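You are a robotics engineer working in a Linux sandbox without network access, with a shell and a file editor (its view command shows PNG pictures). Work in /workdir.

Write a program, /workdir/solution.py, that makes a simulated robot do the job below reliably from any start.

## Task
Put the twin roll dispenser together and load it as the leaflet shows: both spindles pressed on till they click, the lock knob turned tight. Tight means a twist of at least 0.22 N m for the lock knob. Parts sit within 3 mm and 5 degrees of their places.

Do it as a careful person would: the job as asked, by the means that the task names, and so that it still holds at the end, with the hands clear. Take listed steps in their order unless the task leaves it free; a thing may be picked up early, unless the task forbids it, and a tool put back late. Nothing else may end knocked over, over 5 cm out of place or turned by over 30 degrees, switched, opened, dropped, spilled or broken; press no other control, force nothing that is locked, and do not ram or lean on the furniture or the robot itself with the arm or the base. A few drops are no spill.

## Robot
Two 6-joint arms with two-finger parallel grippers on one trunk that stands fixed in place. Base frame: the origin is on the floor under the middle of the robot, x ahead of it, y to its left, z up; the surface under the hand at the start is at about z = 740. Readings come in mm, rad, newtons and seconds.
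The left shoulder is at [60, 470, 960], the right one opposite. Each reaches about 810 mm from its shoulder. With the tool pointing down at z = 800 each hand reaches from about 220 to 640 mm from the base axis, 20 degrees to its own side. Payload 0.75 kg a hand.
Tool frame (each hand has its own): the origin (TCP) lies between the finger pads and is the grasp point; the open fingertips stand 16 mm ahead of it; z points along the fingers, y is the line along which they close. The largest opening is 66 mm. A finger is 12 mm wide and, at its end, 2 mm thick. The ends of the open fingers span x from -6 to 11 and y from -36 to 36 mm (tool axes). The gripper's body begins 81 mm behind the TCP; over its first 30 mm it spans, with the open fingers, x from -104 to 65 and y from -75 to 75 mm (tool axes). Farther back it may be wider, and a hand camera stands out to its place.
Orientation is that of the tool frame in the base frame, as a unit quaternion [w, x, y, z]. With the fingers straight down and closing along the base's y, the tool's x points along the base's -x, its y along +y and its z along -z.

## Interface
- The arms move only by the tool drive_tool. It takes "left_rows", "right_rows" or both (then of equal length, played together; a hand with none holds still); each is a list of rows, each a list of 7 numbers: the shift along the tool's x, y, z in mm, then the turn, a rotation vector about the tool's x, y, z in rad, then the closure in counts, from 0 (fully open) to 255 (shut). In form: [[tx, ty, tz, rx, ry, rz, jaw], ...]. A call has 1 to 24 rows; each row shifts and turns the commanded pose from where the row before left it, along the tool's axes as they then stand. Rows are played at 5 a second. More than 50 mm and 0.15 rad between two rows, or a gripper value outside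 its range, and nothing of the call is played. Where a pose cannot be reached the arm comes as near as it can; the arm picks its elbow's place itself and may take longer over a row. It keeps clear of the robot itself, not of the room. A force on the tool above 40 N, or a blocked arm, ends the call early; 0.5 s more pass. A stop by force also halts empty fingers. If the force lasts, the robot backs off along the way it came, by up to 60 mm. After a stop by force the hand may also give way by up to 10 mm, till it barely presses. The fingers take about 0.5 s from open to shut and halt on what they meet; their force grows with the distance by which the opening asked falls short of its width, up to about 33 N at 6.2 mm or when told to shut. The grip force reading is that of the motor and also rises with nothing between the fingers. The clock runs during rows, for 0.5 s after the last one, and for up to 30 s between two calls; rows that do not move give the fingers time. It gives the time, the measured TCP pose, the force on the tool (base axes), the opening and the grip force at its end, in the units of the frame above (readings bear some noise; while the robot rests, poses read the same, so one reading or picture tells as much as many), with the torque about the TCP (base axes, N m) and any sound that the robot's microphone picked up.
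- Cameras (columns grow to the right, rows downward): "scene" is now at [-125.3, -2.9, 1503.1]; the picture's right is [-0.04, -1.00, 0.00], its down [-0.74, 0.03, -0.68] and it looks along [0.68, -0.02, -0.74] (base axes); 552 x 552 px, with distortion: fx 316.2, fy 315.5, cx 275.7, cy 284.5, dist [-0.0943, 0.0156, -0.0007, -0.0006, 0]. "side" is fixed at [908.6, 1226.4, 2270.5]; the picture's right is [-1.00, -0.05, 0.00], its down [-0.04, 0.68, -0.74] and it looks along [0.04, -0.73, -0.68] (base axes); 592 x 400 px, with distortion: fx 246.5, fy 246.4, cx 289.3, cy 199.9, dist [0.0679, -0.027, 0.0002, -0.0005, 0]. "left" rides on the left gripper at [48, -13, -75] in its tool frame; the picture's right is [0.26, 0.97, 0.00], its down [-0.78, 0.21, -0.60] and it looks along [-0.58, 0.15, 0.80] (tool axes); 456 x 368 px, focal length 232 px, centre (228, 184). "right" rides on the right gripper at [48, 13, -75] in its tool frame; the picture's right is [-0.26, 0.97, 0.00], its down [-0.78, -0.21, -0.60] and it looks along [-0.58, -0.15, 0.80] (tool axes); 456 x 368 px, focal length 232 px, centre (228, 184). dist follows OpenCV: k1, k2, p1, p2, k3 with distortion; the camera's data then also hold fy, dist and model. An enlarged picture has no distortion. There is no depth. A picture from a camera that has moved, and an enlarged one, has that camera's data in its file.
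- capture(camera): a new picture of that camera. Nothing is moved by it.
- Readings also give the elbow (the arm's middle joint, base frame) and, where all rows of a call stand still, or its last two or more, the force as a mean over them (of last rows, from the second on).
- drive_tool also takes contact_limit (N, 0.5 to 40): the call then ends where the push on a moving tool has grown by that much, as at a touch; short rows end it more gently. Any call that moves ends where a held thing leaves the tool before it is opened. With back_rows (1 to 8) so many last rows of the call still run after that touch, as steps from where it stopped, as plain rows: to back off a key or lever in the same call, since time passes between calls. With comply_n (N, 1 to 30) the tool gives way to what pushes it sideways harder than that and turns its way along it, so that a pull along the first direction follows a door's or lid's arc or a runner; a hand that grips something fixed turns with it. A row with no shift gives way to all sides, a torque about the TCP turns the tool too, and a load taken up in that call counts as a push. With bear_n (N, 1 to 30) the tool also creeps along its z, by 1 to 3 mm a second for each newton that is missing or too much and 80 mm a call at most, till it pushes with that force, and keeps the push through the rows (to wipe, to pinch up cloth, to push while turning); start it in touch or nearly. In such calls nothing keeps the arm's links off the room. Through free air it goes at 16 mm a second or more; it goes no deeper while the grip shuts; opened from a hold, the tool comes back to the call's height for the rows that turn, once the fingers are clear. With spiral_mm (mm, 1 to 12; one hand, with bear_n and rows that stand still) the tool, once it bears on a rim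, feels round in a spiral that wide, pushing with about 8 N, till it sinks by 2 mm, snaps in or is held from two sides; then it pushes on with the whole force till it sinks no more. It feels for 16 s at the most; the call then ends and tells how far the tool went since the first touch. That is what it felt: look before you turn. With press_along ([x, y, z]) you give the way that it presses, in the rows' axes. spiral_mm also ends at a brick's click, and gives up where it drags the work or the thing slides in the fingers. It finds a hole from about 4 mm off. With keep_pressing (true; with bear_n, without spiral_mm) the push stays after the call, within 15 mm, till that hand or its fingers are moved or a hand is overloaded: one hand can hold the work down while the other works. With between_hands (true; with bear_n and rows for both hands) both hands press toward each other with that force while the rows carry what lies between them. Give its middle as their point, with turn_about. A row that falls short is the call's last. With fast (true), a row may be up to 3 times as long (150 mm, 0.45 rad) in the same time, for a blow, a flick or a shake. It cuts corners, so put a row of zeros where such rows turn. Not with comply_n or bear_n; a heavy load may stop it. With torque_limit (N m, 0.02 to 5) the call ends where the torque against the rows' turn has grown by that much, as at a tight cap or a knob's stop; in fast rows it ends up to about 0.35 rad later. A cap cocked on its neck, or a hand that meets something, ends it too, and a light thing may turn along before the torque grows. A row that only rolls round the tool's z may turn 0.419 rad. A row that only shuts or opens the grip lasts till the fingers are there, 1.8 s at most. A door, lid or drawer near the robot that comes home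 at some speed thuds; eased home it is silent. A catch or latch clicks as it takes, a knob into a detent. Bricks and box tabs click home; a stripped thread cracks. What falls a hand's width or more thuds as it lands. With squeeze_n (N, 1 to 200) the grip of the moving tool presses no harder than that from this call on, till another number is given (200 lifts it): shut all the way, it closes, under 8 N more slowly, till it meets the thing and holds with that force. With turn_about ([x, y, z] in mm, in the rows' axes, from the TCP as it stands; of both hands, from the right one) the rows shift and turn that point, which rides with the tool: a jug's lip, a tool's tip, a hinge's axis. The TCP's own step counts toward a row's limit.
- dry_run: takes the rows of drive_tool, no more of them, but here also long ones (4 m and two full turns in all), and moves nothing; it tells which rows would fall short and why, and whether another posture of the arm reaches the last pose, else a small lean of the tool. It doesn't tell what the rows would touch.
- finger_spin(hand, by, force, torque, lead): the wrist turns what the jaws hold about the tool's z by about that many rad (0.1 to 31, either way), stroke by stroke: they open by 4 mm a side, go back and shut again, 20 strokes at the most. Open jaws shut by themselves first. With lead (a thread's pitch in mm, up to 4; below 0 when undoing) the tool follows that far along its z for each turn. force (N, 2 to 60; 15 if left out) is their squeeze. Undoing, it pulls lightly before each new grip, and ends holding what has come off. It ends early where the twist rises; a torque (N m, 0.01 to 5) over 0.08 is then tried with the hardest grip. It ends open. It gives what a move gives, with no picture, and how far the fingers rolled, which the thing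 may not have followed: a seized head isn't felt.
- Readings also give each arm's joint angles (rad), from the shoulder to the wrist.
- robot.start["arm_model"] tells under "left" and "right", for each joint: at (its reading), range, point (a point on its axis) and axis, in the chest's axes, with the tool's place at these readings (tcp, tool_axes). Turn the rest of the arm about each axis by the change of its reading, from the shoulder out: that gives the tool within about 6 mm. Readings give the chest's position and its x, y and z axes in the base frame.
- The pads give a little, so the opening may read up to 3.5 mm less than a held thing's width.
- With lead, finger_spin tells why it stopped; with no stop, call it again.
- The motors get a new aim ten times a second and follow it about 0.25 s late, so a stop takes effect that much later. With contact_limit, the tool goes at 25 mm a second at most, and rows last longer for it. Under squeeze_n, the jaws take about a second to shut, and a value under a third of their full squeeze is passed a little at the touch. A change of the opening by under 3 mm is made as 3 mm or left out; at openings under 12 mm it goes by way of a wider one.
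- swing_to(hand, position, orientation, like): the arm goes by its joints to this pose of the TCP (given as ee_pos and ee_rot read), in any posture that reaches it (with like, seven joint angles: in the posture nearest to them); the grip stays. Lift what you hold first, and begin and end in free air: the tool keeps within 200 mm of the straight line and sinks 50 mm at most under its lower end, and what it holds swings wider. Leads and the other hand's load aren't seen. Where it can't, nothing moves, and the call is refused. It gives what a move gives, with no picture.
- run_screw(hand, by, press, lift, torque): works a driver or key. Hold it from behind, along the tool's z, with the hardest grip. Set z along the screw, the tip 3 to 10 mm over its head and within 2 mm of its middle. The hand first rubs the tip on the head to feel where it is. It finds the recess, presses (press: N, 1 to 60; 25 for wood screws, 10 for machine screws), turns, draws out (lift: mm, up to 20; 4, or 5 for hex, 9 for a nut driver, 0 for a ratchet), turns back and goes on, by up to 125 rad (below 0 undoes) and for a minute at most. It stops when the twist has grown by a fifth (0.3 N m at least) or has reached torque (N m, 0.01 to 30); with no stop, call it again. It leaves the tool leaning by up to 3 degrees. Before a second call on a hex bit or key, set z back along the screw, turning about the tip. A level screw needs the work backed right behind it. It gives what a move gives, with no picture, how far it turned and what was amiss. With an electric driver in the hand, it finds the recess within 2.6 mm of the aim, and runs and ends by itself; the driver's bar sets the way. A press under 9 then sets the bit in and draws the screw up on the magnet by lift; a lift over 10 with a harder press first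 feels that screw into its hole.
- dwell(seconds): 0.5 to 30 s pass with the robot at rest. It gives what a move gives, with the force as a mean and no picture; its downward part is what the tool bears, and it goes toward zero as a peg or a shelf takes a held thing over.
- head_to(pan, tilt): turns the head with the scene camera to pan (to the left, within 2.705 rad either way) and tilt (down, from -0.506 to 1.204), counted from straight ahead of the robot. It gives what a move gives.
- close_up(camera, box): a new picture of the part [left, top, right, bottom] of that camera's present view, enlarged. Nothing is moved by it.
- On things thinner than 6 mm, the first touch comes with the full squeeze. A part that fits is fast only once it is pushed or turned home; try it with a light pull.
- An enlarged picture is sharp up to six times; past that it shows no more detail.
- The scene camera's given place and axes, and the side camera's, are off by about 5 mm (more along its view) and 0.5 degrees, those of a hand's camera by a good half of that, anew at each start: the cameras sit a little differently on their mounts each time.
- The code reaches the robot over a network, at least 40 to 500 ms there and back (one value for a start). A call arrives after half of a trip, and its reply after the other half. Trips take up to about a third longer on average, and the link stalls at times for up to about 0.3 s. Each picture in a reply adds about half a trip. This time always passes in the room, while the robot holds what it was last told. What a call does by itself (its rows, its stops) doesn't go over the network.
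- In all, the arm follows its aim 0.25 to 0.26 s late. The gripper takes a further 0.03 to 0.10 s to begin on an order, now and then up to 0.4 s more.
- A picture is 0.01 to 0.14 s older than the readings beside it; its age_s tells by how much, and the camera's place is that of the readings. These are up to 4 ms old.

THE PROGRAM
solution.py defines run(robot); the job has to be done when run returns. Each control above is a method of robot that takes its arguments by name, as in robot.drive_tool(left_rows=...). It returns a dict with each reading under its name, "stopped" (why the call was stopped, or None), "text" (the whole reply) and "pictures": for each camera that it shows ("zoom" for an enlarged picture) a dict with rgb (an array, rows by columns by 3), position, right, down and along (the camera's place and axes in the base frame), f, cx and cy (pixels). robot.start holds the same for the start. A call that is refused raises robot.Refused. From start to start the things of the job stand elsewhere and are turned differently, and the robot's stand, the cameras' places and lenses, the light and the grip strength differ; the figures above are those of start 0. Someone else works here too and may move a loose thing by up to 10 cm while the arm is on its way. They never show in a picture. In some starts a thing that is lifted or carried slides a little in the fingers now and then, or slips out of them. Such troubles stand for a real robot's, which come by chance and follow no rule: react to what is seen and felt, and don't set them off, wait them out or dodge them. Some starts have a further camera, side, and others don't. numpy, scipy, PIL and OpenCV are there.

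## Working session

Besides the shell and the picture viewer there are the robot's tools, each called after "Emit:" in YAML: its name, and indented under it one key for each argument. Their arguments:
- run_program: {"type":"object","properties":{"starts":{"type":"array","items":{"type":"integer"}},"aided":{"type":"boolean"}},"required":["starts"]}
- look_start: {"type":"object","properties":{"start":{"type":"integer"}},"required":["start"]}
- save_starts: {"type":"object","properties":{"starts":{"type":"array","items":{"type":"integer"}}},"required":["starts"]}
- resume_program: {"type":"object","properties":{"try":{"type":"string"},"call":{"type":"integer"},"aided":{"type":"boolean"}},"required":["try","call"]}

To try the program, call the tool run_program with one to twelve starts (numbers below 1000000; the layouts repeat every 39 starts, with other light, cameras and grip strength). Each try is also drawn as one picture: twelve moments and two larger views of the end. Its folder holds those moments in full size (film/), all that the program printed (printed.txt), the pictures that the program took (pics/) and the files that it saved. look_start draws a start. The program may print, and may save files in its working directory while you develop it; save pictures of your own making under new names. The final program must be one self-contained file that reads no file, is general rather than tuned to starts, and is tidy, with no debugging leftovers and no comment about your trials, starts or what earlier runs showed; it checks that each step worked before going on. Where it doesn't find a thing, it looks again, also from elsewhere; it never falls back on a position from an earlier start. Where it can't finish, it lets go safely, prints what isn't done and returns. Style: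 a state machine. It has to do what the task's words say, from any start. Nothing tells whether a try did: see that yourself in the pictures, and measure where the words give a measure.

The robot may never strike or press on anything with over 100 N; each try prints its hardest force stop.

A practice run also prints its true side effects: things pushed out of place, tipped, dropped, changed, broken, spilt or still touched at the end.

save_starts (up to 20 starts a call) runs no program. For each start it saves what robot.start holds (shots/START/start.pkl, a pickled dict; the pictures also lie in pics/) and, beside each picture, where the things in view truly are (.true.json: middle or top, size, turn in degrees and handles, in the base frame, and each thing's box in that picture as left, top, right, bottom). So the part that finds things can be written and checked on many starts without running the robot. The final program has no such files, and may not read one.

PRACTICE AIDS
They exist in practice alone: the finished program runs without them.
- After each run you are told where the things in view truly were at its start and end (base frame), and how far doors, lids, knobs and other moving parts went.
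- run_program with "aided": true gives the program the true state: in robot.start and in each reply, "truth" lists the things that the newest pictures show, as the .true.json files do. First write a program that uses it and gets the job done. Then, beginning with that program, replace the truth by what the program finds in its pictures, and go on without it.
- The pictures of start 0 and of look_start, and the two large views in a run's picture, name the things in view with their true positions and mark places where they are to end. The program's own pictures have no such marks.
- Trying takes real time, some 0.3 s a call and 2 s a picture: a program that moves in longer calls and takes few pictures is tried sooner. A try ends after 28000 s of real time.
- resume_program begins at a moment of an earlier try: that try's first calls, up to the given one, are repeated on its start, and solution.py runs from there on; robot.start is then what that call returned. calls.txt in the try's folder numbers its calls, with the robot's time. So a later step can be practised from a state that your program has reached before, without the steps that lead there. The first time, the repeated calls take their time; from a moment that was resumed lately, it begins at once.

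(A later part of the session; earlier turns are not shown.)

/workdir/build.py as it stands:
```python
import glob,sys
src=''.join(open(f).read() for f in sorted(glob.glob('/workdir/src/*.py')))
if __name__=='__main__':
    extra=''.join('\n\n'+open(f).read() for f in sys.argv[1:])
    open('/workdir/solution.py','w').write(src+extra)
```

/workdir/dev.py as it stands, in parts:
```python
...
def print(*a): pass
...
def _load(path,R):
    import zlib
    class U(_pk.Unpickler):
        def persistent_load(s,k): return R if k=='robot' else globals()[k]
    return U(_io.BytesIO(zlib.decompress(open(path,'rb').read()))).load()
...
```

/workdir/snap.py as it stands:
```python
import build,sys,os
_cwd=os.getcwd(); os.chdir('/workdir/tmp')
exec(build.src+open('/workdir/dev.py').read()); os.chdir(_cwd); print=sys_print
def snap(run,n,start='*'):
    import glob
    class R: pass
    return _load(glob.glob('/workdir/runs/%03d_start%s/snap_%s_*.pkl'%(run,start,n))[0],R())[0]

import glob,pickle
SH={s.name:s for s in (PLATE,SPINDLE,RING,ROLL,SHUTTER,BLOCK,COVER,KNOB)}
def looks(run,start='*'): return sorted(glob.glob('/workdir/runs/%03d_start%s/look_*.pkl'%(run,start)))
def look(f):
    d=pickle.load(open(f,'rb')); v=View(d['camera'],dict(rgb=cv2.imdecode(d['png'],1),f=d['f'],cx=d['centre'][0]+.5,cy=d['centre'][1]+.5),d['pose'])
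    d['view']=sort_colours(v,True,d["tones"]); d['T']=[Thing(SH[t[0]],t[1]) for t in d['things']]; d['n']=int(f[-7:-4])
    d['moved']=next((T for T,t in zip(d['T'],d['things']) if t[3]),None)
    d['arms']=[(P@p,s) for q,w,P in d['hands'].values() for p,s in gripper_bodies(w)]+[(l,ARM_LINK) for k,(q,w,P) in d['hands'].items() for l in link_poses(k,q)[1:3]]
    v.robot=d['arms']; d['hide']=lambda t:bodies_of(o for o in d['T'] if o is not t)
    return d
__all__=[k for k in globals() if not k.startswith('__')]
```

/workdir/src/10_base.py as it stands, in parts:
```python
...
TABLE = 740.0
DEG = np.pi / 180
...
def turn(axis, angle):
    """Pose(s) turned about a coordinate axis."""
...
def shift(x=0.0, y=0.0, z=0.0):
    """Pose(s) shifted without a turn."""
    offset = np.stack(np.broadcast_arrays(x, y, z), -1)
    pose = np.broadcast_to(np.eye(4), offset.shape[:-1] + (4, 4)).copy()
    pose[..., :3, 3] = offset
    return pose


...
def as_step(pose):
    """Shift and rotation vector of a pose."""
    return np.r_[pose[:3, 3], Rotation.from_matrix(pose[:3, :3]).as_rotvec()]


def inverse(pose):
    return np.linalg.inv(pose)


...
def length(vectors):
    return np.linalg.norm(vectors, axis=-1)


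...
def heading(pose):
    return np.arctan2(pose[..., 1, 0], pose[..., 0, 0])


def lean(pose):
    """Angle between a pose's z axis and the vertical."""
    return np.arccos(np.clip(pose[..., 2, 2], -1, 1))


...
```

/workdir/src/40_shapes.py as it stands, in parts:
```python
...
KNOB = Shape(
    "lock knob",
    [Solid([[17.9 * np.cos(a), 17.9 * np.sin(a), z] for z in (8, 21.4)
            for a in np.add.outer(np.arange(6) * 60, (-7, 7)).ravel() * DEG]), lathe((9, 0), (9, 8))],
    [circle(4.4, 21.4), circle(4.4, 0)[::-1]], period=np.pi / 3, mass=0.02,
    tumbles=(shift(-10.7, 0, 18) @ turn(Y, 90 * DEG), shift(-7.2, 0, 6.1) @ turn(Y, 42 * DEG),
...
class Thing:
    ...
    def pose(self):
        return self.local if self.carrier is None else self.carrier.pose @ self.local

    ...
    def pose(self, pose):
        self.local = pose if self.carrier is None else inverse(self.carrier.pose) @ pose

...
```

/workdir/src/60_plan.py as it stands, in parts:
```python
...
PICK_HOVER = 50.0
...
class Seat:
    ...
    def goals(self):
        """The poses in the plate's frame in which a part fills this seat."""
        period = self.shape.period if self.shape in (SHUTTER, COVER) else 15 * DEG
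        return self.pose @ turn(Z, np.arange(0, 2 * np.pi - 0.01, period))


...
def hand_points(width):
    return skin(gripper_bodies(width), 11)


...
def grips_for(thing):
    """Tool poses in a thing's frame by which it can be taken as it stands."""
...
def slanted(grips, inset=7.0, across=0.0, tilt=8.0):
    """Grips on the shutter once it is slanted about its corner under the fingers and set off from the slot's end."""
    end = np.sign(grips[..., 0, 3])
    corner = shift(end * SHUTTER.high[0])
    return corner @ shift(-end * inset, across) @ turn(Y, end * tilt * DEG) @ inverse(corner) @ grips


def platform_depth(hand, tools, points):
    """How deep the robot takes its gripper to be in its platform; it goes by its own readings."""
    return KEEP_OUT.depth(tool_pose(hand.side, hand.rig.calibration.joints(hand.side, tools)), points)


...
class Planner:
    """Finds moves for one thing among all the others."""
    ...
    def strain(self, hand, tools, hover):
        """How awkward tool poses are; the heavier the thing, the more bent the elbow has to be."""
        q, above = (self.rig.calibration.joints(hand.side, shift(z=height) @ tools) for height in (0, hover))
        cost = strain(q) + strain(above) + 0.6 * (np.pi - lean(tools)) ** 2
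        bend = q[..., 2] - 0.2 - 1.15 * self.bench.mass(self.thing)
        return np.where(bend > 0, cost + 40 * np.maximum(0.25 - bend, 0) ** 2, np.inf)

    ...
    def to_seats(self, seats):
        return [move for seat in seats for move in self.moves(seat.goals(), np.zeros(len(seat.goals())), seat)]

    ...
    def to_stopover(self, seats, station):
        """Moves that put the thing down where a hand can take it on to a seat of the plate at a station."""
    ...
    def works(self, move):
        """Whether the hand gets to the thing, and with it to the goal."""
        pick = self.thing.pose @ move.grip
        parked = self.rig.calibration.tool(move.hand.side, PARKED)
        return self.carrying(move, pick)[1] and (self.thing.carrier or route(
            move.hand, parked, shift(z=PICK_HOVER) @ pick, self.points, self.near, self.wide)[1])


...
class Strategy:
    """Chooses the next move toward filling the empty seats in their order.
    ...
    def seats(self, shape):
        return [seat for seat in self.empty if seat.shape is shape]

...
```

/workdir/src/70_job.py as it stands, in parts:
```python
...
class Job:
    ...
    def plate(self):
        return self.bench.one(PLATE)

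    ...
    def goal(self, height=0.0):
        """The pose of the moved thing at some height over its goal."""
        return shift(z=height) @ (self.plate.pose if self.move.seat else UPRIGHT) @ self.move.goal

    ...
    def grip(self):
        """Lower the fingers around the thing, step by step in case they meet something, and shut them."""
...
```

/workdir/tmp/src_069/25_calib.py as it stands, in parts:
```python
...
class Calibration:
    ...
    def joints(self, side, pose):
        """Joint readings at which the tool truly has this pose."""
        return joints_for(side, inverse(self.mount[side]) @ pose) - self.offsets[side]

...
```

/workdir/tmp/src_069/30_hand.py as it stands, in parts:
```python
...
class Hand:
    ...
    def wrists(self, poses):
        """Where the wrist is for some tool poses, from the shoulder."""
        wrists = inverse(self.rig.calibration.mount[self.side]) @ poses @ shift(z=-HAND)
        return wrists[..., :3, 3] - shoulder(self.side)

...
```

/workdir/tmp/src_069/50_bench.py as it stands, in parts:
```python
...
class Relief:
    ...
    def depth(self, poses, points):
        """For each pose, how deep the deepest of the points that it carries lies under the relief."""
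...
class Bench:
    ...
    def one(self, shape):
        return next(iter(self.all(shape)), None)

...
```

```bash
cd /workdir && cat > an78.py <<'E'
from snap import *
import time
for f in ('071_start274/snap_282_choose','067_start235/snap_202_choose','067_start235/snap_58_choose'):
    J=_load('/workdir/runs/%s.pkl'%f,type('R',(),{})())[0]
    b=J.bench
    S=Strategy(J.rig,b,J.empty); k=b.one(KNOB); print(f,k.middle,heading(k.pose)/DEG)
    P=Planner(J.rig,b,k)
    print('picking',{h.side:(np.isfinite(c).sum(),c.min()) for h,c in P.picking.items()})
    g=grips_for(k); tools=k.pose@g
    for h in J.rig.hands.values():
        st_=P.strain(h,tools,PICK_HOVER); d=P.tight.depth(tools,P.points); pd=platform_depth(h,tools,P.points)
        for i in np.where(np.isfinite(st_))[0]: print('  ',h.side,round(heading(tools[i])/DEG),round(180-lean(tools[i])/DEG),'strain %.1f depth %.1f plat %.1f'%(st_[i],d[i],pd[i]))
    station=shift(360,75,TABLE)@turn(Z,-79*DEG)
    mv=P.to_stopover(S.seats(KNOB),station); print(len(mv))
    for m in sorted(mv,key=lambda m:m.cost)[:8]: print(m.hand.side,round(m.cost,1),m.goal[:2,3].round(),P.works(m))
E
time python3 an78.py
```

```text
071_start274/snap_282_choose [351.83 -82.87 750.7 ] 10.270060709822781
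picking {'right': (np.int64(10), np.float64(0.0014450348595394713))}
   left -110 40 strain 0.8 depth 76.9 plat -746.0
   left -110 20 strain 1.2 depth 25.5 plat -744.3
   left -50 40 strain 1.8 depth 31.7 plat -743.5
   left 70 20 strain 1.2 depth 35.8 plat -741.7
   left 70 40 strain 0.8 depth 69.3 plat -740.9
   left 130 20 strain 0.3 depth 12.3 plat -740.9
   left 130 40 strain 1.8 depth 55.0 plat -738.5
   right -170 20 strain 0.1 depth 25.1 plat -748.8
   right -170 0 strain 0.0 depth -5.0 plat -747.0
   right -170 20 strain 0.1 depth -3.1 plat -742.5
   right -170 40 strain 0.7 depth -1.7 plat -54.5
   right -110 20 strain 0.2 depth 25.5 plat -745.1
   right -110 0 strain 0.0 depth 8.0 plat -746.7
   right -110 20 strain 0.5 depth 35.8 plat -745.5
   right -110 40 strain 3.9 depth 69.3 plat -744.6
   right -50 40 strain 0.5 depth 31.7 plat -741.0
   right -50 20 strain 0.1 depth -5.9 plat -743.7
   right -50 0 strain 0.0 depth -6.0 plat -747.4
   right -50 20 strain 0.2 depth 39.1 plat -747.9
   right -50 40 strain 0.5 depth 64.5 plat -748.7
   right 10 40 strain 0.7 depth 53.6 plat 68.8
   right 10 20 strain 0.1 depth -4.8 plat -745.0
   right 10 0 strain 0.0 depth -5.0 plat -746.7
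   right 10 20 strain 0.3 depth -3.1 plat -745.8
   right 70 40 strain 3.9 depth 32.0 plat -749.8
   right 70 20 strain 0.5 depth 11.8 plat -748.4
   right 70 0 strain 1.4 depth -6.0 plat -746.8
   right 130 40 strain 0.5 depth 93.9 plat -754.1
   right 130 20 strain 0.2 depth 42.5 plat -751.1
   right 130 0 strain 0.0 depth -6.0 plat -747.9
   right 130 20 strain 0.1 depth 12.3 plat -741.4
   right 130 40 strain 0.5 depth 55.0 plat -736.2
0
067_start235/snap_202_choose [351.06 -82.85 750.7 ] 70.2226301056126
picking {'right': (np.int64(10), np.float64(0.0015542544529350763))}
   left -110 40 strain 0.8 depth 76.9 plat -746.9
   left -110 20 strain 1.2 depth 25.5 plat -745.2
   left -50 40 strain 1.8 depth 31.7 plat -744.3
   left 70 20 strain 1.2 depth 35.8 plat -742.6
   left 70 40 strain 0.8 depth 69.3 plat -741.8
   left 130 20 strain 0.3 depth 12.3 plat -741.8
   left 130 40 strain 1.8 depth 42.2 plat -739.3
   right -110 20 strain 0.2 depth 25.5 plat -745.2
   right -110 0 strain 0.0 depth 8.0 plat -746.8
   right -110 20 strain 0.5 depth 35.8 plat -745.5
   right -110 40 strain 3.9 depth 69.3 plat -744.8
   right -50 40 strain 0.5 depth 31.7 plat -741.1
   right -50 20 strain 0.1 depth -5.9 plat -743.7
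   right -50 0 strain 0.0 depth -6.0 plat -747.5
   right -50 20 strain 0.2 depth 39.1 plat -748.2
   right -50 40 strain 0.5 depth 64.5 plat -749.0
   right 10 40 strain 0.7 depth 53.6 plat 68.4
   right 10 20 strain 0.1 depth -4.8 plat -745.0
   right 10 0 strain 0.0 depth -5.0 plat -746.8
   right 10 20 strain 0.3 depth -3.1 plat -746.1
   right 70 40 strain 3.9 depth 32.0 plat -750.0
   right 70 20 strain 0.5 depth 11.8 plat -748.4
   right 70 0 strain 1.3 depth -6.0 plat -746.9
   right 130 40 strain 0.5 depth 93.9 plat -754.4
   right 130 20 strain 0.2 depth 42.5 plat -751.3
   right 130 0 strain 0.0 depth -6.0 plat -748.0
   right 130 20 strain 0.1 depth 12.3 plat -741.4
   right 130 40 strain 0.5 depth 42.2 plat -736.3
   right -170 20 strain 0.1 depth 14.8 plat -749.1
   right -170 0 strain 0.0 depth -5.0 plat -747.1
   right -170 20 strain 0.1 depth -3.1 plat -742.6
   right -170 40 strain 0.7 depth -1.7 plat -54.9
0
067_start235/snap_58_choose [351.06 -82.86 750.7 ] 69.36982221098926
picking {'right': (np.int64(10), np.float64(0.0015542558923919746))}
   left -111 40 strain 0.8 depth 76.9 plat -746.9
   left -111 20 strain 1.3 depth 25.5 plat -745.2
   left -51 40 strain 1.8 depth 51.1 plat -744.2
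   left 69 20 strain 1.3 depth 35.8 plat -742.6
   left 69 40 strain 0.8 depth 69.3 plat -741.8
   left 129 20 strain 0.3 depth 12.3 plat -741.8
   left 129 40 strain 1.8 depth 69.3 plat -739.2
   right -111 20 strain 0.2 depth 25.5 plat -745.3
   right -111 0 strain 0.0 depth 8.0 plat -746.8
   right -111 20 strain 0.5 depth 35.8 plat -745.5
   right -51 40 strain 0.5 depth 51.1 plat -741.1
   right -51 20 strain 0.1 depth 18.6 plat -743.7
   right -51 0 strain 0.0 depth -6.0 plat -747.5
   right -51 20 strain 0.2 depth 29.0 plat -748.2
   right -51 40 strain 0.5 depth 64.5 plat -749.0
   right 9 40 strain 0.7 depth 53.6 plat 68.4
   right 9 20 strain 0.1 depth -4.8 plat -745.0
   right 9 0 strain 0.0 depth -5.0 plat -746.8
   right 9 20 strain 0.3 depth -3.1 plat -746.1
   right 69 20 strain 0.5 depth 8.9 plat -748.3
   right 69 0 strain 1.5 depth -6.0 plat -746.9
   right 129 40 strain 0.5 depth 93.9 plat -754.4
   right 129 20 strain 0.2 depth 42.5 plat -751.3
   right 129 0 strain 0.0 depth -6.0 plat -748.0
   right 129 20 strain 0.1 depth 12.3 plat -741.4
   right 129 40 strain 0.5 depth 69.3 plat -736.3
   right -171 20 strain 0.1 depth -5.9 plat -749.1
   right -171 0 strain 0.0 depth -5.0 plat -747.1
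   right -171 20 strain 0.1 depth -3.1 plat -742.6
   right -171 40 strain 0.7 depth -1.7 plat -54.9
0<string>:1160: RuntimeWarning: invalid value encountered in cast

real	0m0.914s
user	0m0.970s
sys	0m0.123s
```

```bash
cd /workdir && cat simplan.py sp.sh; grep -n -A45 "INJECT spindle" runs/071_start273/trace.txt | cut -c1-170
```

```text
import build,sys,time,tools; exec(build.src)
exec(open('viz.py').read())
np.set_printoptions(precision=2,suppress=True,linewidth=200)
class FakeRobot:
    Refused=Exception
    def __init__(s,k): s.start=tools.load(k)
def setup(k):
    J=Job(FakeRobot(k)); tr=tools.truth(k); B=J.bench; B.things=from_truth(tr)
    import an24; b=an24.Bench(); b.outline_top(an24.smap(k)); B.top=b.top
    for t in B.things: t.oriented=True
    for t in tr:
        if 'leaflet' in t['name']:
            s=t['size']; B.ground=Relief(B.ground,[(shift(*t['centre'][:2],TABLE)@turn(Z,t['yaw']*DEG),box((-s[0]/2,s[0]/2),(-s[1]/2,s[1]/2),(0,t['foot_top_z'][1]-TABLE)))],3).heights
    B.bare=B.top&(B.ground<=TABLE)
    for h in J.rig.hands.values(): h.q=PARKED.copy()
    return J
def play(k):
    J=setup(k); out=[]; t0=time.time()
    for n in range(26):
        try:
            if not J.empty: break
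            J.choose()
        except Trouble as e: out.append('FAIL '+str(e)); break
        m=J.move; t=m.thing; tool=J.goal()@m.grip
        ab={PLATE:'P',SPINDLE:'s',RING:'r',ROLL:'R',SHUTTER:'Sh',COVER:'C',KNOB:'k'}[t.shape]
        d='%s%s'%(ab,'<' if m.hand.side=='left' else '>')+('%.0f'%m.cost if m.cost>2.5 else '')
        if m.rise>18: d+='^'
        if not m.seat: d='['+d+' %d,%d'%tuple(m.goal[:2,3])+(' %d°'%(wrap(heading(m.goal)-heading(t.pose))/DEG) if t.shape is PLATE else '')+']'
        P=Planner(J.rig,J.bench,t).carrying(m,t.pose@m.grip)[0]; q=m.hand.joints(P); tl=lean(P@inverse(m.grip)).max()/DEG
        if t.shape is PLATE and J.bench.mass(t)>.5: d+='M%.2f'%J.bench.mass(t)
        b=burden(m.hand.side,q,J.bench.mass(t))
        if b.max()>10.6: d+='B%.1f,%.1f'%(b[0],b.max())
        if t.shape is not SPINDLE and tl>5: d+='t%.0f'%tl
        out.append(d); t.put_on(J.plate if m.seat else None); t.pose=J.goal()
        if m.seat: m.seat.part=t
    print(k,'%.0fs'%(time.time()-t0),' '.join(out),flush=True)
if __name__=='__main__':
    for k in (map(int,sys.argv[1:]) if len(sys.argv)>1 else range(39)): play(k)
export OMP_NUM_THREADS=1 OPENBLAS_NUM_THREADS=1; cd /workdir
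(python3 simplan.py $(seq 0 19) > tmp/p1.txt 2>&1 &  python3 simplan.py $(seq 20 38) > tmp/p2.txt 2>&1; wait); cut -c1-230 tmp/p1.txt tmp/p2.txt
140:INJECT spindle f 0.61 [523. 419. 891.] low 872.00 ([528.0, 332.0, 758.0], 90)
141-TROUBLE injected drop
142-259 540s recover
143-261 543s survey
144-   fit spindle ['s'] None [1.13 0.83 0.  ] [ 0.   0.  -4.2]
145-268 550s check
146-268 550s choose
147-268 550s approach spindle left spot [278. 585.] cost 8.9 pitch 28->28 rise 0
148-   fit spindle ['l', 's'] 0.05 [2.16 3.73 0.  ] [ 0.   0.  -4.2]
149-   fit spindle ['l', 's'] 0.05 [2.16 3.73 0.  ] [ 0.   0.  -4.2]
150-   fit spindle ['l', 's'] 0.05 [-2.31  0.22  0.  ] [-0.   -0.   -1.21]
151-TROUBLE the spindle is no longer where it was
152-272 562s recover
153-274 565s survey
154-   fit spindle ['s'] None [1.14 0.81 0.  ] [-0.   -0.   -4.23]
155-281 573s check
156-281 573s choose
157-281 573s approach spindle left spot [278. 585.] cost 9.1 pitch 28->28 rise 0
158-   fit spindle ['l', 's'] 0.05 [3.11 3.38 0.  ] [ 0.    0.   -0.76]
159-   fit spindle ['l', 's'] 0.05 [3.11 3.38 0.  ] [ 0.    0.   -0.76]
160-   fit spindle ['l', 's'] 0.06 [-2.81  1.98  0.  ] [-0.   -0.   -2.73]
161-TROUBLE the spindle is no longer where it was
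162-285 585s recover
163-287 588s survey
164-   fit spindle ['s'] None [1.14 0.84 0.  ] [ 0.   -0.   -4.18]
165-294 596s check
166-294 596s choose
167-294 596s approach spindle left spot [278. 585.] cost 8.1 pitch 28->28 rise 0
168-   fit spindle ['l', 's'] 0.07 [2.37 4.32 0.  ] [ 0.    0.   -2.45]
169-   fit spindle ['l', 's'] 0.07 [2.37 4.32 0.  ] [ 0.    0.   -2.45]
170-   fit spindle ['l', 's'] 0.07 [-2.63  1.86  0.  ] [-0.   -0.   -3.08]
171-TROUBLE the spindle is no longer where it was
172-298 608s recover
173-300 611s survey
174-   fit spindle ['s'] None [1.16 0.85 0.  ] [ 0.   -0.   -4.17]
175-307 620s check
176-307 620s choose
177-307 620s approach spindle left spot [278. 585.] cost 9.8 pitch 28->28 rise 0
178-   fit spindle ['l', 's'] 0.04 [2.78 3.96 0.  ] [ 0.    0.   -4.99]
179-   fit spindle ['l', 's'] 0.04 [2.78 3.96 0.  ] [ 0.    0.   -4.99]
180-   fit spindle ['l', 's'] 0.05 [-2.38  0.92  0.  ] [-0.   -0.   -2.17]
181-TROUBLE the spindle is no longer where it was
182-311 631s recover
183-313 634s survey
184-   fit spindle ['s'] None [1.13 0.81 0.  ] [-0.   -0.   -4.21]
185-320 643s check
```

```bash
cd /workdir && grep -n -B45 -A40 "does not find its slot" runs/071_start266/trace.txt | cut -c1-170; cat src/30_hand*
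```

```text
437-543 1031s choose
438-543 1031s approach shutter right seat cost 1.3 pitch 10->9 rise 0
439-   fit shutter ['r', 's'] 0.97 [-0.15  0.24 -0.  ] [ 0.02  0.14 -0.17]
440-548 1046s grip
441-    w 3.00
442-553 1055s transport
443-556 1067s align
444-   fit back plate ['r', 's'] 0.79 [-0.04 -0.04  0.  ] [0.   0.   0.01]
445-   fit shutter ['r', 's'] 0.45 [-0.73  7.88 -5.53] [16.73  1.61  0.32]
446-   fit shutter ['r', 's'] 0.05 [ 0.1  -3.58  0.08] [-3.04 -0.14 -0.08]
447-   fit shutter ['r', 's'] 0.58 [ 0.4  -0.19 -3.49] [8.09 0.34 0.63]
448-   fit shutter ['r', 's'] 0.10 [-0.12  1.58 -0.42] [-0.2  -0.01  0.02]
449-   fit shutter ['r', 's'] 0.82 [  0.8   -5.19 -15.04] [-3.65 -0.52  0.56]
450-    align rel [-29.2   2.6 122.6] [ 0.3 20.3  0.9] F [-4.18, -8.48, -2.8] w 3.00
451-558 1067s choose
452-558 1067s transport
453-560 1079s align
454-   fit back plate ['r', 's'] 0.83 [-0.03  0.01  0.  ] [ 0.    0.   -0.01]
455-   fit shutter ['r', 's'] 0.86 [-0.22  0.26 -0.73] [-0.23 -0.13 -0.44]
456-   fit back plate ['r', 's'] 0.80 [0.08 0.02 0.  ] [0.   0.   0.03]
457-   fit shutter ['r', 's'] 0.85 [-0.14 -0.09  0.39] [-0.21 -0.05 -0.2 ]
458-    align rel [ 0.5  0.4 19.9] [-0.1 -0.3 -0.3] F [-5.36, -12.54, -1.16] w 3.00
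459-569 1088s slot_in
460-    570 p0 to 24 rel [31.2 -9.8 11.1] [-0.4 -9.  -0.2] F [4.1, 9.79, -0.4] w 3.00
461-    576 p0 to 19 rel [25.1 -9.2 24.6] [ 0.2 -7.6 -0.4] F [-1.64, -4.27, -1.62] w 3.00
462-    577 p0 to 20 rel [21.6 -7.1 31.3] [ 0.6 -6.7 -0.3] F [-2.49, -6.12, -0.79] w 3.00
463-    578 p0 to 24 rel [28.3 -9.3 19. ] [ 0.1 -8.3 -0.4] F [0.85, 1.7, 0.79] w 3.00
464-    584 p0 to 19 rel [29.4 -8.3 14.9] [-0.1 -8.5 -0.4] F [1.25, 3.67, -0.38] w 3.00
465-    585 p0 to 10 rel [25.5 -7.2  4.9] [ 0.  -8.3 -0.4] F [4.42, 10.33, 3.32] w 3.00
466-    586 p0 to 24 rel [ 29.2 -10.9  25.1] [-0.1 -8.6 -0.4] F [4.99, 13.23, -1.1] w 3.00
467-    592 p0 to 19 rel [20.8 -8.5 29.1] [ 0.5 -6.6  0. ] F [-0.19, -0.74, -2.04] w 3.00
468-    593 p0 to 25 rel [21.7 -8.9 39.2] [ 0.7 -6.5  0.1] F [-1.5, -3.19, -1.7] w 3.00
469-    594 p0 to 24 rel [25.  -7.9 26.4] [ 0.4 -7.2  0.3] F [-2.46, -5.21, -0.8] w 3.00
470-    600 p0 to 19 rel [24.6 -9.3 26. ] [ 0.3 -7.4 -0. ] F [-2.08, -5.53, -2.05] w 3.00
471-    601 p0 to 22 rel [ 25.2 -10.8  21.7] [ 0.1 -7.7 -0.1] F [1.56, 4.06, 1.0] w 3.00
472-    602 p0 to 17 rel [ 25.3 -10.8  17. ] [ 0.  -7.9  0. ] F [-1.42, -2.94, -0.02] w 3.00
473-    603 p0 to 13 rel [ 24.3 -10.   12.9] [ 0.1 -7.7  0. ] F [1.26, 4.03, 1.07] w 3.00
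474-    604 p0 to 9 rel [ 25.7 -10.2   6.8] [-0.  -7.9  0.2] F [-1.55, -5.34, -0.94] w 3.00
475-    605 p0 to 24 rel [24.3 -9.2 28.4] [ 0.2 -7.2  0.4] F [5.48, 14.16, -1.39] w 3.00
476-    611 p0 to 19 rel [30.1 -8.  15.4] [-0.3 -8.5  0. ] F [6.25, 14.86, -1.4] w 3.00
477-    612 p0 to 11 rel [26.3 -6.5  5.4] [-0.1 -8.3  0.1] F [2.63, 6.68, 5.55] w 3.00
478-    613 p0 to 24 rel [ 31.1 -13.1  21. ] [-0.4 -9.1  0.1] F [5.12, 13.21, -1.56] w 3.00
479-    619 p0 to 19 rel [ 28.4 -11.9  15.7] [-0.  -8.7  0.2] F [2.79, 6.15, 5.09] w 3.00
480-    620 p0 to 11 rel [24.1 -8.5 14.7] [ 0.5 -7.9  0.2] F [-4.07, -9.87, 7.04] w 3.10
481-    621 p0 to 10 rel [23.7 -8.9 18. ] [ 0.4 -7.7  0.1] F [-2.94, -7.59, -1.43] w 3.00
482:TROUBLE the shutter does not find its slot
483-    slot_in rel [23.7 -8.9 18. ] [ 0.4 -7.7  0.1] F [-2.94, -7.59, -1.43] w 3.00
484-621 1225s recover
485-621 1225s survey
486-630 1250s check
487-630 1250s choose
488-630 1250s transport
489-635 1277s align
490-   fit back plate ['r', 's'] 0.84 [-0.11  0.07  0.  ] [0.   0.   0.01]
491-   fit shutter ['r', 's'] 0.85 [-0.61  7.91 -5.78] [10.29  0.72 -0.05]
492-    align rel [-14.9  -0.5  42.8] [-0.1 10.   0.3] F [-2.97, -7.38, -0.45] w 3.00
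493-637 1277s choose
494-637 1277s transport
495-640 1293s align
496-   fit back plate ['r', 's'] 0.77 [0.07 0.04 0.  ] [0.   0.   0.06]
497-   fit shutter ['r', 's'] 0.86 [-0.21  0.13  0.35] [0.03 0.12 0.01]
498-   fit back plate ['r', 's'] 0.79 [-0.    0.01  0.  ] [ 0.  0. -0.]
499-   fit shutter ['r', 's'] 0.87 [-0.17 -0.07  0.25] [ 0.15 -0.11  0.08]
500-   fit back plate ['r', 's'] 0.76 [-0.01 -0.01  0.  ] [ 0.    0.   -0.01]
501-   fit shutter ['r', 's'] 0.86 [ 0.32  0.01 -0.3 ] [ 0.16 -0.06  0.04]
502-TROUBLE the right hand did not get to its aim
503-    align rel [ 27.5 -12.1  20.3] [-0.2 -0.2  0.2] F [5.6, 14.7, -0.77] w 3.00
504-657 1319s recover
505-657 1319s survey
506-666 1344s check
507-666 1344s choose
508-666 1344s transport
509-671 1371s align
510-   fit back plate ['r', 's'] 0.83 [-0.09  0.07  0.  ] [0.   0.   0.03]
511-   fit shutter ['r', 's'] 0.86 [-0.31  1.41 -1.27] [ 1.68  0.24 -0.06]
512-TROUBLE the right hand did not get to its aim
513-    align rel [ 26.8 -11.4  54.7] [ 0.9  1.5 -0.3] F [-2.77, -7.04, -0.16] w 3.00
514-674 1374s recover
515-674 1374s survey
516-683 1398s check
517-683 1398s choose
518-683 1398s transport
519-688 1424s align
520-   fit back plate ['r', 's'] 0.76 [-0.01  0.11  0.  ] [0.   0.   0.09]
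521-   fit shutter ['r', 's'] 0.82 [-0.25  7.25 -5.25] [9.06 0.66 0.07]
522-    align rel [ 11.6 -13.1  20.9] [0.3 9.7 0.2] F [0.24, -0.08, 1.8] w 2.90


# -------------------------------------------------------------------- hands

class Trouble(Exception):
    """A move did not go as planned; the job takes stock before it goes on."""


def joint_loads(side, q, load):
    """Torques (N m) that the arm's weight and a load (kg) put on the joints."""
    links = link_poses(side, q)
    masses = ((1, 0.8, (42, 0, 210)), (2, 0.6, (0, 0, 150)), (4, 0.9, (0, 0, 90)), (5, load, (0, 0, HAND)))
    torques = np.zeros(np.shape(q))
    for joint, axis in ((1, Y), (2, Y), (3, Z), (4, Y)):
        link = links[joint]
        direction = link[..., :3, axis] * (SIDES[side] if axis == Z else 1)
        for carrier, mass, centre in masses:
            if carrier >= joint:
                arm = carry(links[carrier], np.array([centre]))[..., 0, :] - link[..., :3, 3]
                torques[..., joint] -= 0.00981 * mass * np.cross(direction, arm)[..., 2]
    return torques


def burden(side, q, load):
    """How hard a shoulder works to raise the arm with a load; at about 11 it may stall."""
    return joint_loads(side, q, load / 1.6)[..., 1]


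def between(start, end, steps):
    """Poses along the straight way from one pose to another, without the first."""
    spin = as_step(inverse(start) @ end)[3:]
    return np.array([make_pose(start[:3, :3] @ cv2.Rodrigues(spin * t)[0],
                               start[:3, 3] + t * (end[:3, 3] - start[:3, 3]))
                     for t in np.arange(1, steps + 1) / steps])


class Hand:
    """One arm with its gripper, steered to true poses in spite of its soft joints.

    A joint rests short of its command by a sag that grows with its torque and by
    a band of friction on the side that it came from. The commands lead by both,
    and what is left over is learnt from move to move.
    """

    SAG = np.array([0, 2.8, 2.6, 3.0, 3.0, 0]) / 1000
    BAND = np.array([1.0, 3.0, 2.0, 1.2, 1.5, 1.5]) / 1000
    BAND_PER_TORQUE = np.array([0, 1.25, 1.2, 0, 0, 0]) / 1000
    OPENING = 66.0
    ROLL_RANGE = 2.7

    def __init__(self, rig, side):
        self.rig, self.side = rig, side
        self.read(rig.robot.start)
        self.command = self.read_pose
        self.ways, self.extra_sag, self.extra_band = np.zeros((3, 6))
        self.jaw, self.load = 0, 0.0

    def read(self, reply):
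        w, x, y, z = reply[self.side + "_ee_rot"]
        self.read_pose = make_pose(Rotation.from_quat([x, y, z, w]).as_matrix(), reply[self.side + "_ee_pos"])
        self.q = joints_for(self.side, self.read_pose)
        if np.isnan(self.q).any():
            self.q = np.delete(reply[self.side + "_joint angles"], 2)
        self.width = reply[self.side + "_grip_width"]
        self.forces = np.array(reply.get(self.side + "_mean force", reply[self.side + "_ft_force"]))
        self.twist = reply[self.side + "_wrist_torque"][2]

    @property
    def pose(self):
        return self.rig.calibration.tool(self.side, self.q)

    @property
    def rolled(self):
        """How far the wrist is turned about the tool's z axis."""
        return SIDES[self.side] * self.q[5]

    def bodies(self, camera):
        """What of this arm may hide things from a camera."""
        bodies = [(self.pose @ pose, solid) for pose, solid in gripper_bodies(self.width)]
        if camera == self.side:
            return bodies[:2]
        return bodies + [(link, ARM_LINK) for link in link_poses(self.side, self.q)[1:3]]

    def wrists(self, poses):
        """Where the wrist is for some tool poses, from the shoulder."""
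        wrists = inverse(self.rig.calibration.mount[self.side]) @ poses @ shift(z=-HAND)
        return wrists[..., :3, 3] - shoulder(self.side)

    def joints(self, poses, stretch=602.0):
        """Joint readings for true poses, as near as the arm comes.

        It draws in to keep the wrist within a stretch of the shoulder; at the wrist's limit the tool leans.
        """
        wrist = self.wrists(poses)
        spare = np.sqrt(np.maximum(stretch ** 2 - wrist[..., 2] ** 2, 0)) - length(wrist[..., :2])
        inward = np.minimum(spare, 0)[..., None] * unit(wrist[..., :2])
        q = self.rig.calibration.joints(self.side, shift(inward[..., 0], inward[..., 1]) @ poses)
        q[..., 4] = np.minimum(q[..., 4], JOINT_HIGH[4] + 0.07)
        return q

    def commands(self, path, push=0.0):
        """Commanded poses that take the joints along a path, with some downward push (N) to spare."""
        ways = []
        for step in np.diff(np.vstack([self.q, path]), axis=0):
            self.ways = np.where(abs(step) > 1e-3, np.sign(step), self.ways)
            ways.append(self.ways)
        torques = joint_loads(self.side, path, self.load - push / 9.81)
        band = self.BAND + self.BAND_PER_TORQUE * abs(torques) + self.extra_band
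        return tool_pose(self.side, path - self.SAG * torques + self.extra_sag + np.array(ways) * band)

    def learn(self, target):
        miss = np.clip(target - self.q, -0.012, 0.012)
        self.extra_sag = np.clip(self.extra_sag + 0.6 * miss, -0.03, 0.03)
        self.extra_band = np.clip(self.extra_band + 0.08 * miss * self.ways, -self.BAND, 2 * self.BAND)

    def drive(self, rows, **options):
        """Play rows of six numbers at the present jaw; gives the last reply."""
        rows = [[*map(float, row), self.jaw] for row in rows]
        for first in range(0, len(rows), 24):
            reply = self.rig.act("drive_tool", **{self.side + "_rows": rows[first:first + 24]}, **options)
            if reply["stopped"]:
                self.command = self.read_pose
                break
        return reply

    def follow(self, poses, push=None, restarts=3):
        """Take the tool through true poses: with a push where it may touch, else through free air.

        With a straight elbow the joints' friction reads as a large force, and the shoulder may stall.
        So there it goes slowly, and where it is stopped with no force left at rest, it starts again.
        """
        path, rows = self.joints(poses), []
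        if length(path[-1] - self.q) > 0.5:
            self.extra_sag /= 2
        for command, elbow in zip(self.commands(path, push or 0.0), path[:, 2]):
            step = as_step(inverse(self.command) @ command)
            pace = np.interp(elbow, (0.7, 1.4), (0.15, 1)) if push is None else 1
            parts = int(max(length(step[:3]) / 48, length(step[3:]) / 0.145) / pace) + 1
            for pose in between(self.command, command, parts):
                rows.append(as_step(inverse(self.command) @ pose))
                self.command = pose
        reply = self.drive(rows + [np.zeros(6)] * 2)
        if push is None:
            stalled = re.search("passed its limit|was blocked", str(reply["stopped"])) and length(self.forces) < 18
            if stalled and restarts and (self.q[2] < 0.9 or burden(self.side, self.q, self.load) > 10):
                reached = length(path - self.q).argmin()
                return self.follow(poses[min(reached + 1, len(poses) - 1):], None, restarts - 1)
            if reply["stopped"]:
                raise Trouble(f"the {self.side} hand was stopped: {reply['stopped']}")
            if length(self.pose[:3, 3] - poses[-1, :3, 3]) > 30:
                self.command = self.read_pose
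                raise Trouble(f"the {self.side} hand did not get to its aim")
            self.learn(path[-1])
        return reply

    def go(self, pose, pace=20.0, push=None):
        """Move straight to a true pose, by pace mm a row at most."""
        step = as_step(inverse(self.pose) @ pose)
        steps = int(max(length(step[:3]) / pace, length(step[3:]) / 0.1)) + 2
        return self.follow(between(self.pose, pose, steps), push)

    def settle(self, pose, tolerance=0.6, point=(0, 0, 0)):
        """Go to a pose and correct until a point of the tool is within the tolerance, or it bears on something."""
        point = np.array([point], float)
        for _ in range(5):
            miss = (carry(pose, point) - carry(self.pose, point))[0]
            if length(as_step(inverse(self.pose) @ pose)[3:]) > 0.008:
                self.go(pose)
            elif length(miss * [1, 1, 0.4]) > tolerance and (self.forces[2] < 8 or miss[2] > 0):
                self.go(shift(*miss) @ self.pose)
            else:
                break

    def bear_down(self, force):
        """Push down on what is held until the force shows."""
        rest = shift(z=-2) @ self.pose
        for push in range(force, force + 30, 6):
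            if self.forces[2] < force:
                self.go(rest, push=push)

    def roll(self, angle, pace, **options):
        """Turn the wrist alone, by pace rad a row at most."""
        rows = int(abs(angle) / pace) + 1
        self.command = self.command @ turn(Z, angle)
        return self.drive([[0, 0, 0, 0, 0, angle / rows]] * rows + [np.zeros(6)] * 2, **options)

    def swing(self, q):
        """Go by the joints to a posture."""
        self.command = self.commands(np.array([q]))[0]
        x, y, z, w = Rotation.from_matrix(self.command[:3, :3]).as_quat()
        reply = self.rig.act("swing_to", hand=self.side, position=self.command[:3, 3].tolist(),
                             orientation=[w, x, y, z], like=np.insert(q, 2, 0).tolist())
        if reply["stopped"]:
            self.command = self.read_pose
            raise Trouble(f"the {self.side} arm was stopped: {reply['stopped']}")

    def counts(self, width):
        return int(round(255 * (1 - width / self.OPENING)))

    def open(self, width, **options):
        self.jaw = self.counts(width)
        return self.drive([np.zeros(6)] * 2, **options)


class Rig:
    """The robot with its calibration: both hands and the cameras."""

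    def __init__(self, robot):
        self.robot, self.calibration, self.clicked = robot, Calibration(), False
        self.hands = {side: Hand(self, side) for side in SIDES}
        self.lenses = {camera: dict(robot.start["pictures"][camera]) for camera in ("scene", *SIDES)}
        self.gains = {camera: white_balance(View(camera, picture, picture_pose(picture)))
                      for camera, picture in self.lenses.items()}
        self.mounts = {side: inverse(hand.read_pose) @ picture_pose(self.lenses[side])
                       for side, hand in self.hands.items()}

    def call(self, control, **arguments):
        try:
            reply = getattr(self.robot, control)(**arguments)
        except self.robot.Refused as refusal:
            raise Trouble(f"{control} was refused: {refusal}") from None
        self.clicked |= bool(re.search(r"heard: .*snap", reply["text"]))
        return reply

    def act(self, control, **arguments):
        reply = self.call(control, **arguments)
        for hand in self.hands.values():
            hand.read(reply)
        return reply

    def camera_pose(self, camera, picture=None):
        """True pose of a camera, now or when it took a picture."""
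        if camera == "scene":
            return self.calibration.camera_pose(camera, picture_pose(picture or self.lenses[camera]))
        hand = self.hands[camera]
        given = picture_pose(picture) if picture else hand.read_pose @ self.mounts[camera]
        return self.calibration.camera_pose(camera, given, hand.q)

    def picture(self, camera, points=None):
        """A hand camera's whole picture, or any camera's enlarged one around some points."""
        if points is None:
            return self.balanced(camera, self.call("capture", camera=camera)["pictures"][camera])
        lens = self.lenses[camera]
        size = np.array(lens["rgb"].shape[1::-1])
        local = carry(inverse(self.camera_pose(camera)), np.asarray(points, float))
        local[:, 2] = np.maximum(local[:, 2], 0.58 * length(local[:, :2]))
        matrix = np.array([[lens["f"], 0, lens["cx"]], [0, lens.get("fy", lens["f"]), lens["cy"]], [0, 0, 1]])
        pixels = cv2.projectPoints(local, np.zeros(3), np.zeros(3), matrix,
                                   np.array(lens.get("dist", np.zeros(5))))[0][:, 0]
        low, high = np.clip(pixels.min(0), 0, size), np.clip(pixels.max(0), 0, size)
        if (high - low).min() < 1:
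            return None
        extent = size * np.clip(((high - low) / size).max(), 0.17, 1)
        corner = np.clip((low + high - extent) / 2, 0, size - extent)
        box = np.round(np.r_[corner, corner + extent]).astype(int).tolist()
        return self.balanced(camera, self.call("close_up", camera=camera, box=box)["pictures"]["zoom"])

    def balanced(self, camera, picture):
        return {**picture, "rgb": np.uint8(np.rint(picture["rgb"][..., :3] * self.gains[camera]))}

    def view(self, camera, points=None):
        picture = self.picture(camera, points)
        return picture and View(camera, picture, self.camera_pose(camera, picture))
```

```bash
cd /workdir && sed -n '/^55[3-9] /p;/^56[0-9] /p;/^57[0-9] /p' runs/071_start266/calls.log | cut -c1-260; grep -E "^(56[89]|57[0-2])" runs/071_start266/calls.txt | cut -c1-300; grep -n "SURE\b.*=\|FAINT.*=" src/*; cat > an78.py <<'E'
from snap import *
for f in ('071_start266/snap_569_slot_in','071_start266/snap_621_recover','071_start266/snap_657_recover'):
    J=_load('/workdir/runs/%s.pkl'%f,type('R',(),{})())[0]
    m=J.move; h=m.hand
    print(J.plate.pose[:3,3],heading(J.plate.pose)/DEG,'q',h.q,'pose',h.pose[:3,3],'read',h.read_pose[:3,3],'cmd',h.command[:3,3],h.extra_sag,h.extra_band,180-lean(h.pose)/DEG)
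    t=J.goal(18)@slanted(inverse(m.thing.local)); print('  aim',t[:3,3],h.joints(t),length(h.wrists(t)),platform_depth(h,t[None],hand_points(12)))
E
python3 an78.py
```

```text
553 1054.7 drive_tool right {'squeeze_n': 200.0} p[309.9, -200.5, 837.3] F[1.7, 2.8, 5.8] w3.0 g22.7  
554 1060.2 drive_tool right {} p[285.8, -74.7, 978.2] F[-4.5, -6.4, -2.3] w3.0 g22.8  
555 1065.6 drive_tool right {} p[286.6, 25.8, 974.5] F[-5.7, -8.4, -2.3] w3.0 g23.0  
556 1066.7 drive_tool right {} p[286.6, 25.9, 974.6] F[-3.6, -8.0, -3.2] w3.0 g22.8  
559 1073.4 drive_tool right {} p[274.4, 6.6, 989.2] F[-4.7, -11.6, -3.1] w3.0 g23.6  
560 1078.7 drive_tool right {} p[284.7, 32.5, 881.3] F[2.5, 6.6, 1.7] w3.0 g23.3  
563 1081.3 drive_tool right {} p[283.4, 33.2, 882.9] F[-0.1, -0.6, -3.5] w3.0 g23.1  
564 1083.3 drive_tool right {} p[282.6, 34.1, 868.2] F[-0.6, -3.7, 1.9] w3.0 g22.4  
565 1084.7 drive_tool right {} p[282.8, 33.2, 867.6] F[-6.1, -12.1, -1.5] w3.0 g23.1  
566 1086.5 drive_tool right {} p[284.1, 33.0, 870.5] F[-0.1, 2.0, -2.8] w3.0 g23.3  
567 1088.4 drive_tool right {} p[285.0, 33.7, 868.9] F[-5.1, -12.2, -1.8] w3.0 g23.1  
570 1091.5 drive_tool right {} p[276.5, 17.5, 854.7] F[4.5, 11.4, -0.8] w3.0 g22.8  
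571 1093.3 drive_tool right {} p[276.3, 19.9, 870.0] F[0.1, 2.9, -2.6] w3.0 g23.3  
572 1095.3 drive_tool right {} p[275.8, 19.5, 861.2] F[-4.2, -10.1, 0.4] w3.0 g22.9  
573 1097.3 drive_tool right {} p[276.3, 20.5, 866.6] F[5.9, 13.6, -1.1] w3.0 g23.3  
574 1099.3 drive_tool right {} p[276.1, 21.7, 865.7] F[0.7, 2.9, 1.7] w3.0 g23.0  
575 1101.3 drive_tool right {} p[275.3, 19.3, 867.7] F[6.0, 13.7, -1.6] w3.0 g23.2  
576 1105.0 drive_tool right {} p[276.0, 21.0, 869.2] F[-2.2, -5.2, -2.0] w3.0 g22.8  
577 1108.4 drive_tool right {} p[277.2, 23.1, 876.5] F[-2.3, -5.2, -0.7] w3.0 g23.1  
578 1111.8 drive_tool right {} p[276.1, 19.2, 863.0] F[1.3, 5.0, 1.0] w3.0 g23.1  
579 1113.8 drive_tool right {} p[276.7, 20.8, 870.0] F[5.5, 14.3, -1.2] w3.0 g23.1  
568 1088.5 s close_up
569 1088.8 s close_up
570 1091.5 s drive_tool
571 1093.3 s drive_tool
572 1095.3 s drive_tool
src/45_vision.py:20:PLAIN, SURE, FAINT = 0.7, 0.5, 0.3
[343.12  57.12 740.  ] -85.89564059005019 q [ 1.17  1.03  0.54 -0.05  1.75  2.65] pose [283.75  36.6  865.48] read [285.   33.7 868.9] cmd [287.4   36.58 877.48] [-0.    0.01 -0.   -0.    0.   -0.  ] [-0.  0. -0. -0.  0.  0.] 10.432777554289402
  aim [282.59  43.63 863.57] [ 1.2   1.1   0.42 -0.11  1.92  2.65] 624.235215360693 [nan]
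[343.12  57.12 740.  ] -85.89564059005019 q [ 1.2   1.11  0.42 -0.12  1.91  2.65] pose [274.2   25.38 858.88] read [275.5  22.6 862.5] cmd [277.33  25.53 876.73] [-0.    0.    0.01 -0.   -0.   -0.  ] [ 0.    0.01  0.   -0.    0.    0.  ] 17.775533004933436
  aim [282.59  43.63 863.57] [ 1.2   1.1   0.42 -0.11  1.92  2.65] 624.235215360693 [nan]
[343.11  57.2  740.  ] -85.88960778362588 q [ 1.2   1.08  0.46 -0.13  1.94  2.65] pose [273.34  11.77 866.31] read [274.6   9.  870. ] cmd [274.6   9.  870. ] [-0.01 -0.    0.    0.   -0.    0.  ] [ 0.  0. -0. -0. -0. -0.] 20.983026064861832
  aim [282.61  46.86 863.48] [ 1.22  1.13  0.42 -0.19  2.07  2.65] 656.2206508489772 [nan]<string>:1160: RuntimeWarning: invalid value encountered in cast
```

```bash
cd /workdir && cat > an78.py <<'E'
from snap import *
for f in ('071_start266/snap_543_approach','071_start266/snap_558_choose','071_start266/snap_637_choose'):
    J=_load('/workdir/runs/%s.pkl'%f,type('R',(),{})())[0]
    m=J.move; h=m.hand; t=m.thing; seat=m.seat
    P=Planner(J.rig,J.bench,t)
    print(f,'grip',m.grip[:3,3],as_step(m.grip)[3:]/DEG, 'now',inverse(t.local)[:3,3], lean(inverse(t.local))/DEG)
    print([(x.cost,heading(x.goal)/DEG) for x in P.to_seats([seat])][:6])
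    if t.carrier:
      for g in seat.goals():
        tool=J.plate.pose@g@P.grips; sl=J.plate.pose@g@slanted(P.grips)
        print('  ',tool[0,:3,3].round(),J.rig.calibration.joints(h.side,tool).round(2),J.rig.calibration.joints(h.side,sl).round(2),length(h.wrists(tool)),length(h.wrists(sl)),P.strain(h,tool,23),P.strain(h,sl,23),P.tight.depth(tool,P.points))
E
python3 an78.py; grep -n "def strain" -A12 src/10_base*; grep -n "JOINT_" src/10_base*
```

```text
071_start266/snap_543_approach grip [-22.67   0.    87.18] [   0. -170.    0.] now [  39.6   368.02 -746.  ] 0.31160484257616244
[(np.float64(1.2536918265008061), np.float64(0.0)), (np.float64(2.875696683195966), np.float64(0.0)), (np.float64(2.044405615791243), np.float64(180.0)), (np.float64(4.3713671438805495), np.float64(180.0))]
071_start266/snap_558_choose grip [-22.94   0.01  87.51] [  -0.29 -170.22   -0.09] now [-30.3   -0.01 101.18] 169.45489103992594
[]
   [283.  37. 845.] [[ 1.17  1.03  0.6  -0.06  1.69  2.66]] [[1.2 nan nan nan nan nan]] [593.85] [623.39] [6.2] [inf] [-40.92]
   [287. -23. 845.] [[ 1.05  0.55  1.52  0.15  0.94 -0.67]] [[ 1.01  0.48  1.67  0.3   0.77 -0.83]] [478.81] [450.] [0.03] [0.09] [24.39]
071_start266/snap_637_choose grip [-29.65   0.15 101.75] [  0.26 169.91  -0.22] now [-32.52   0.2  102.59] 159.59138512832888
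[]
   [283.  39. 847.] [[1.2 nan nan nan nan nan]] [[1.22  nan  nan  nan  nan  nan]] [624.76] [653.08] [inf] [inf] [-13.67]
   [287. -26. 847.] [[ 1.    0.48  1.67  0.34  0.74 -0.87]] [[ 0.96  0.43  1.8   0.6   0.6  -1.14]] [448.65] [421.12] [0.11] [0.25] [22.48]
157:def strain(q):
158-    """How awkward postures are: 0 well inside the joints' limits, inf beyond them."""
159-    room = np.minimum(q - JOINT_LOW, JOINT_HIGH - q)
160-    cost = np.square(np.maximum(1 - room / 0.35, 0)).sum(-1) + 0.15 * q[..., 3] ** 2
161-    cost += 25 * np.maximum(0.85 - q[..., 2], 0) ** 2
162-    return np.where(within_limits(q), cost, np.inf)
111:JOINT_LOW = np.array([-1.5, -1.2, 0.47, -2.2, 0.26, -2.85])
112:JOINT_HIGH = np.array([1.5, 1.2, 2.75, 2.2, 2.10, 2.85])
154:    return ((q >= JOINT_LOW - slack) & (q <= JOINT_HIGH + slack)).all(-1)
159:    room = np.minimum(q - JOINT_LOW, JOINT_HIGH - q)
```

```bash
cd /workdir && cat an71.py | head -30; python3 an71.py 2>&1 | tail -70 | cut -c1-170
```

```text
import glob,re,numpy as np
for d in sorted(glob.glob('runs/0[4-6]*_start*')):
    try: L=open(d+'/trace.txt').read().split('\n'); C=open(d+'/calls.log').read().split('\n')
    except: continue
    if not L[0].startswith('0 0s'): continue
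    P={}
    for c in C:
        m=re.match(r'(\d+) ([\d.]+) \w+ (\w+) .* p\[(.*?)\]',c)
        if m: P[int(m[1])]=(float(m[2]),np.array(eval(m[4])))
    for i,l in enumerate(L):
        if re.match(r'\d+ \d+s approach',l): cur=l
        if re.match(r'\d+ \d+s transport',l): n0=int(l.split()[0])
        if l.startswith('   !') and 'left the tool' in l:
            n=int(l.split()[1]); a=P[max(k for k in P if k<=n0)]; b=P[n]
            print(d[5:],cur.split('approach ')[-1].split(' cost')[0][:40].ljust(40),'dt %.1f'%(b[0]-a[0]),'from',a[1].round(),'at',b[1].round())
054_start0 spindle left spot [344.97 611.  ]        dt 2.7 from [613.  93. 769.] at [613.  92. 864.]
054_start0 roll left seat                           dt 14.1 from [466. 406. 834.] at [556. 438. 866.]
054_start2 cover right seat                         dt 2.2 from [ 618. -428.  873.] at [ 620. -430.  911.]
054_start2 cover right seat                         dt 3.3 from [ 614. -434.  873.] at [ 602. -329.  938.]
054_start6 roll left seat                           dt 3.2 from [607. 352. 837.] at [604. 329. 880.]
054_start7 roll left seat                           dt 11.9 from [501. 141. 833.] at [534. 453. 869.]
055_start14 back plate right spot [390. 150.]        dt 2.5 from [ 559. -169.  876.] at [ 561. -167.  913.]
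057_start41 back plate right spot [405. 120.]        dt 3.1 from [ 573. -114.  876.] at [566. -95. 986.]
057_start54 spindle left seat                        dt 12.8 from [479. 432. 763.] at [448. 128. 866.]
058_start48 shutter right seat                       dt 2.4 from [ 483. -501.  830.] at [ 482. -502.  880.]
059_start134 spindle left spot [359.97 289.  ]        dt 2.4 from [299. 348. 763.] at [302. 348. 796.]
059_start137 spindle left seat                        dt 3.9 from [457. 455. 758.] at [482. 437. 825.]
060_start145 spindle left seat                        dt 28.4 from [382. 583. 761.] at [425.  65. 863.]
064_start195 spindle left spot [269.97 611.  ]        dt 2.9 from [615.  95. 772.] at [615.  96. 858.]
064_start202 back plate left spot [345. -30.]         dt 3.4 from [342.  99. 875.] at [350.  29. 912.]
064_start205 back plate left spot [390. -45.]         dt 2.7 from [466. 100. 874.] at [468.  98. 970.]
064_start231 spindle left spot [596.   450.03]        dt 2.7 from [643.  70. 761.] at [644.  70. 832.]
065_start206 back plate right spot [390.  60.]        dt 2.2 from [550. -69. 881.] at [551. -68. 918.]
065_start206 spindle left seat                        dt 11.8 from [416. 633. 766.] at [410.  18. 952.]
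065_start206 cover right seat                         dt 2.4 from [ 446. -443.  872.] at [ 448. -442.  911.]
065_start207 back plate right spot [390.  60.]        dt 2.0 from [492. -74. 871.] at [494. -74. 907.]
065_start207 back plate left spot [345. -45.]         dt 2.1 from [381.  56. 877.] at [382.  54. 918.]
065_start207 back plate left spot [345. -45.]         dt 2.4 from [380.  61. 873.] at [384.  59. 915.]
065_start207 lock knob right seat                     dt 36.3 from [ 602. -490.  803.] at [ 600. -483.  804.]
065_start229 spindle left seat                        dt 2.6 from [445. 667. 757.] at [447. 668. 791.]
065_start230 roll left spot [435. 420.]               dt 6.2 from [573. 102. 824.] at [513. 210. 874.]
066_start215 spindle left spot [480. 442.]            dt 5.8 from [636. 211. 768.] at [636. 211. 874.]
066_start222 back plate left spot [450. 150.]         dt 3.9 from [453. -53. 871.] at [467.  56. 922.]
067_start234 lock knob left spot [495. 645.]          dt 13.8 from [287. -85. 763.] at [527. 596. 786.]
067_start234 spindle left spot [293. 615.]            dt 12.5 from [615. 101. 766.] at [411. 585. 795.]
067_start234 cover right seat                         dt 4.3 from [ 425. -398.  877.] at [ 478. -255.  954.]
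```

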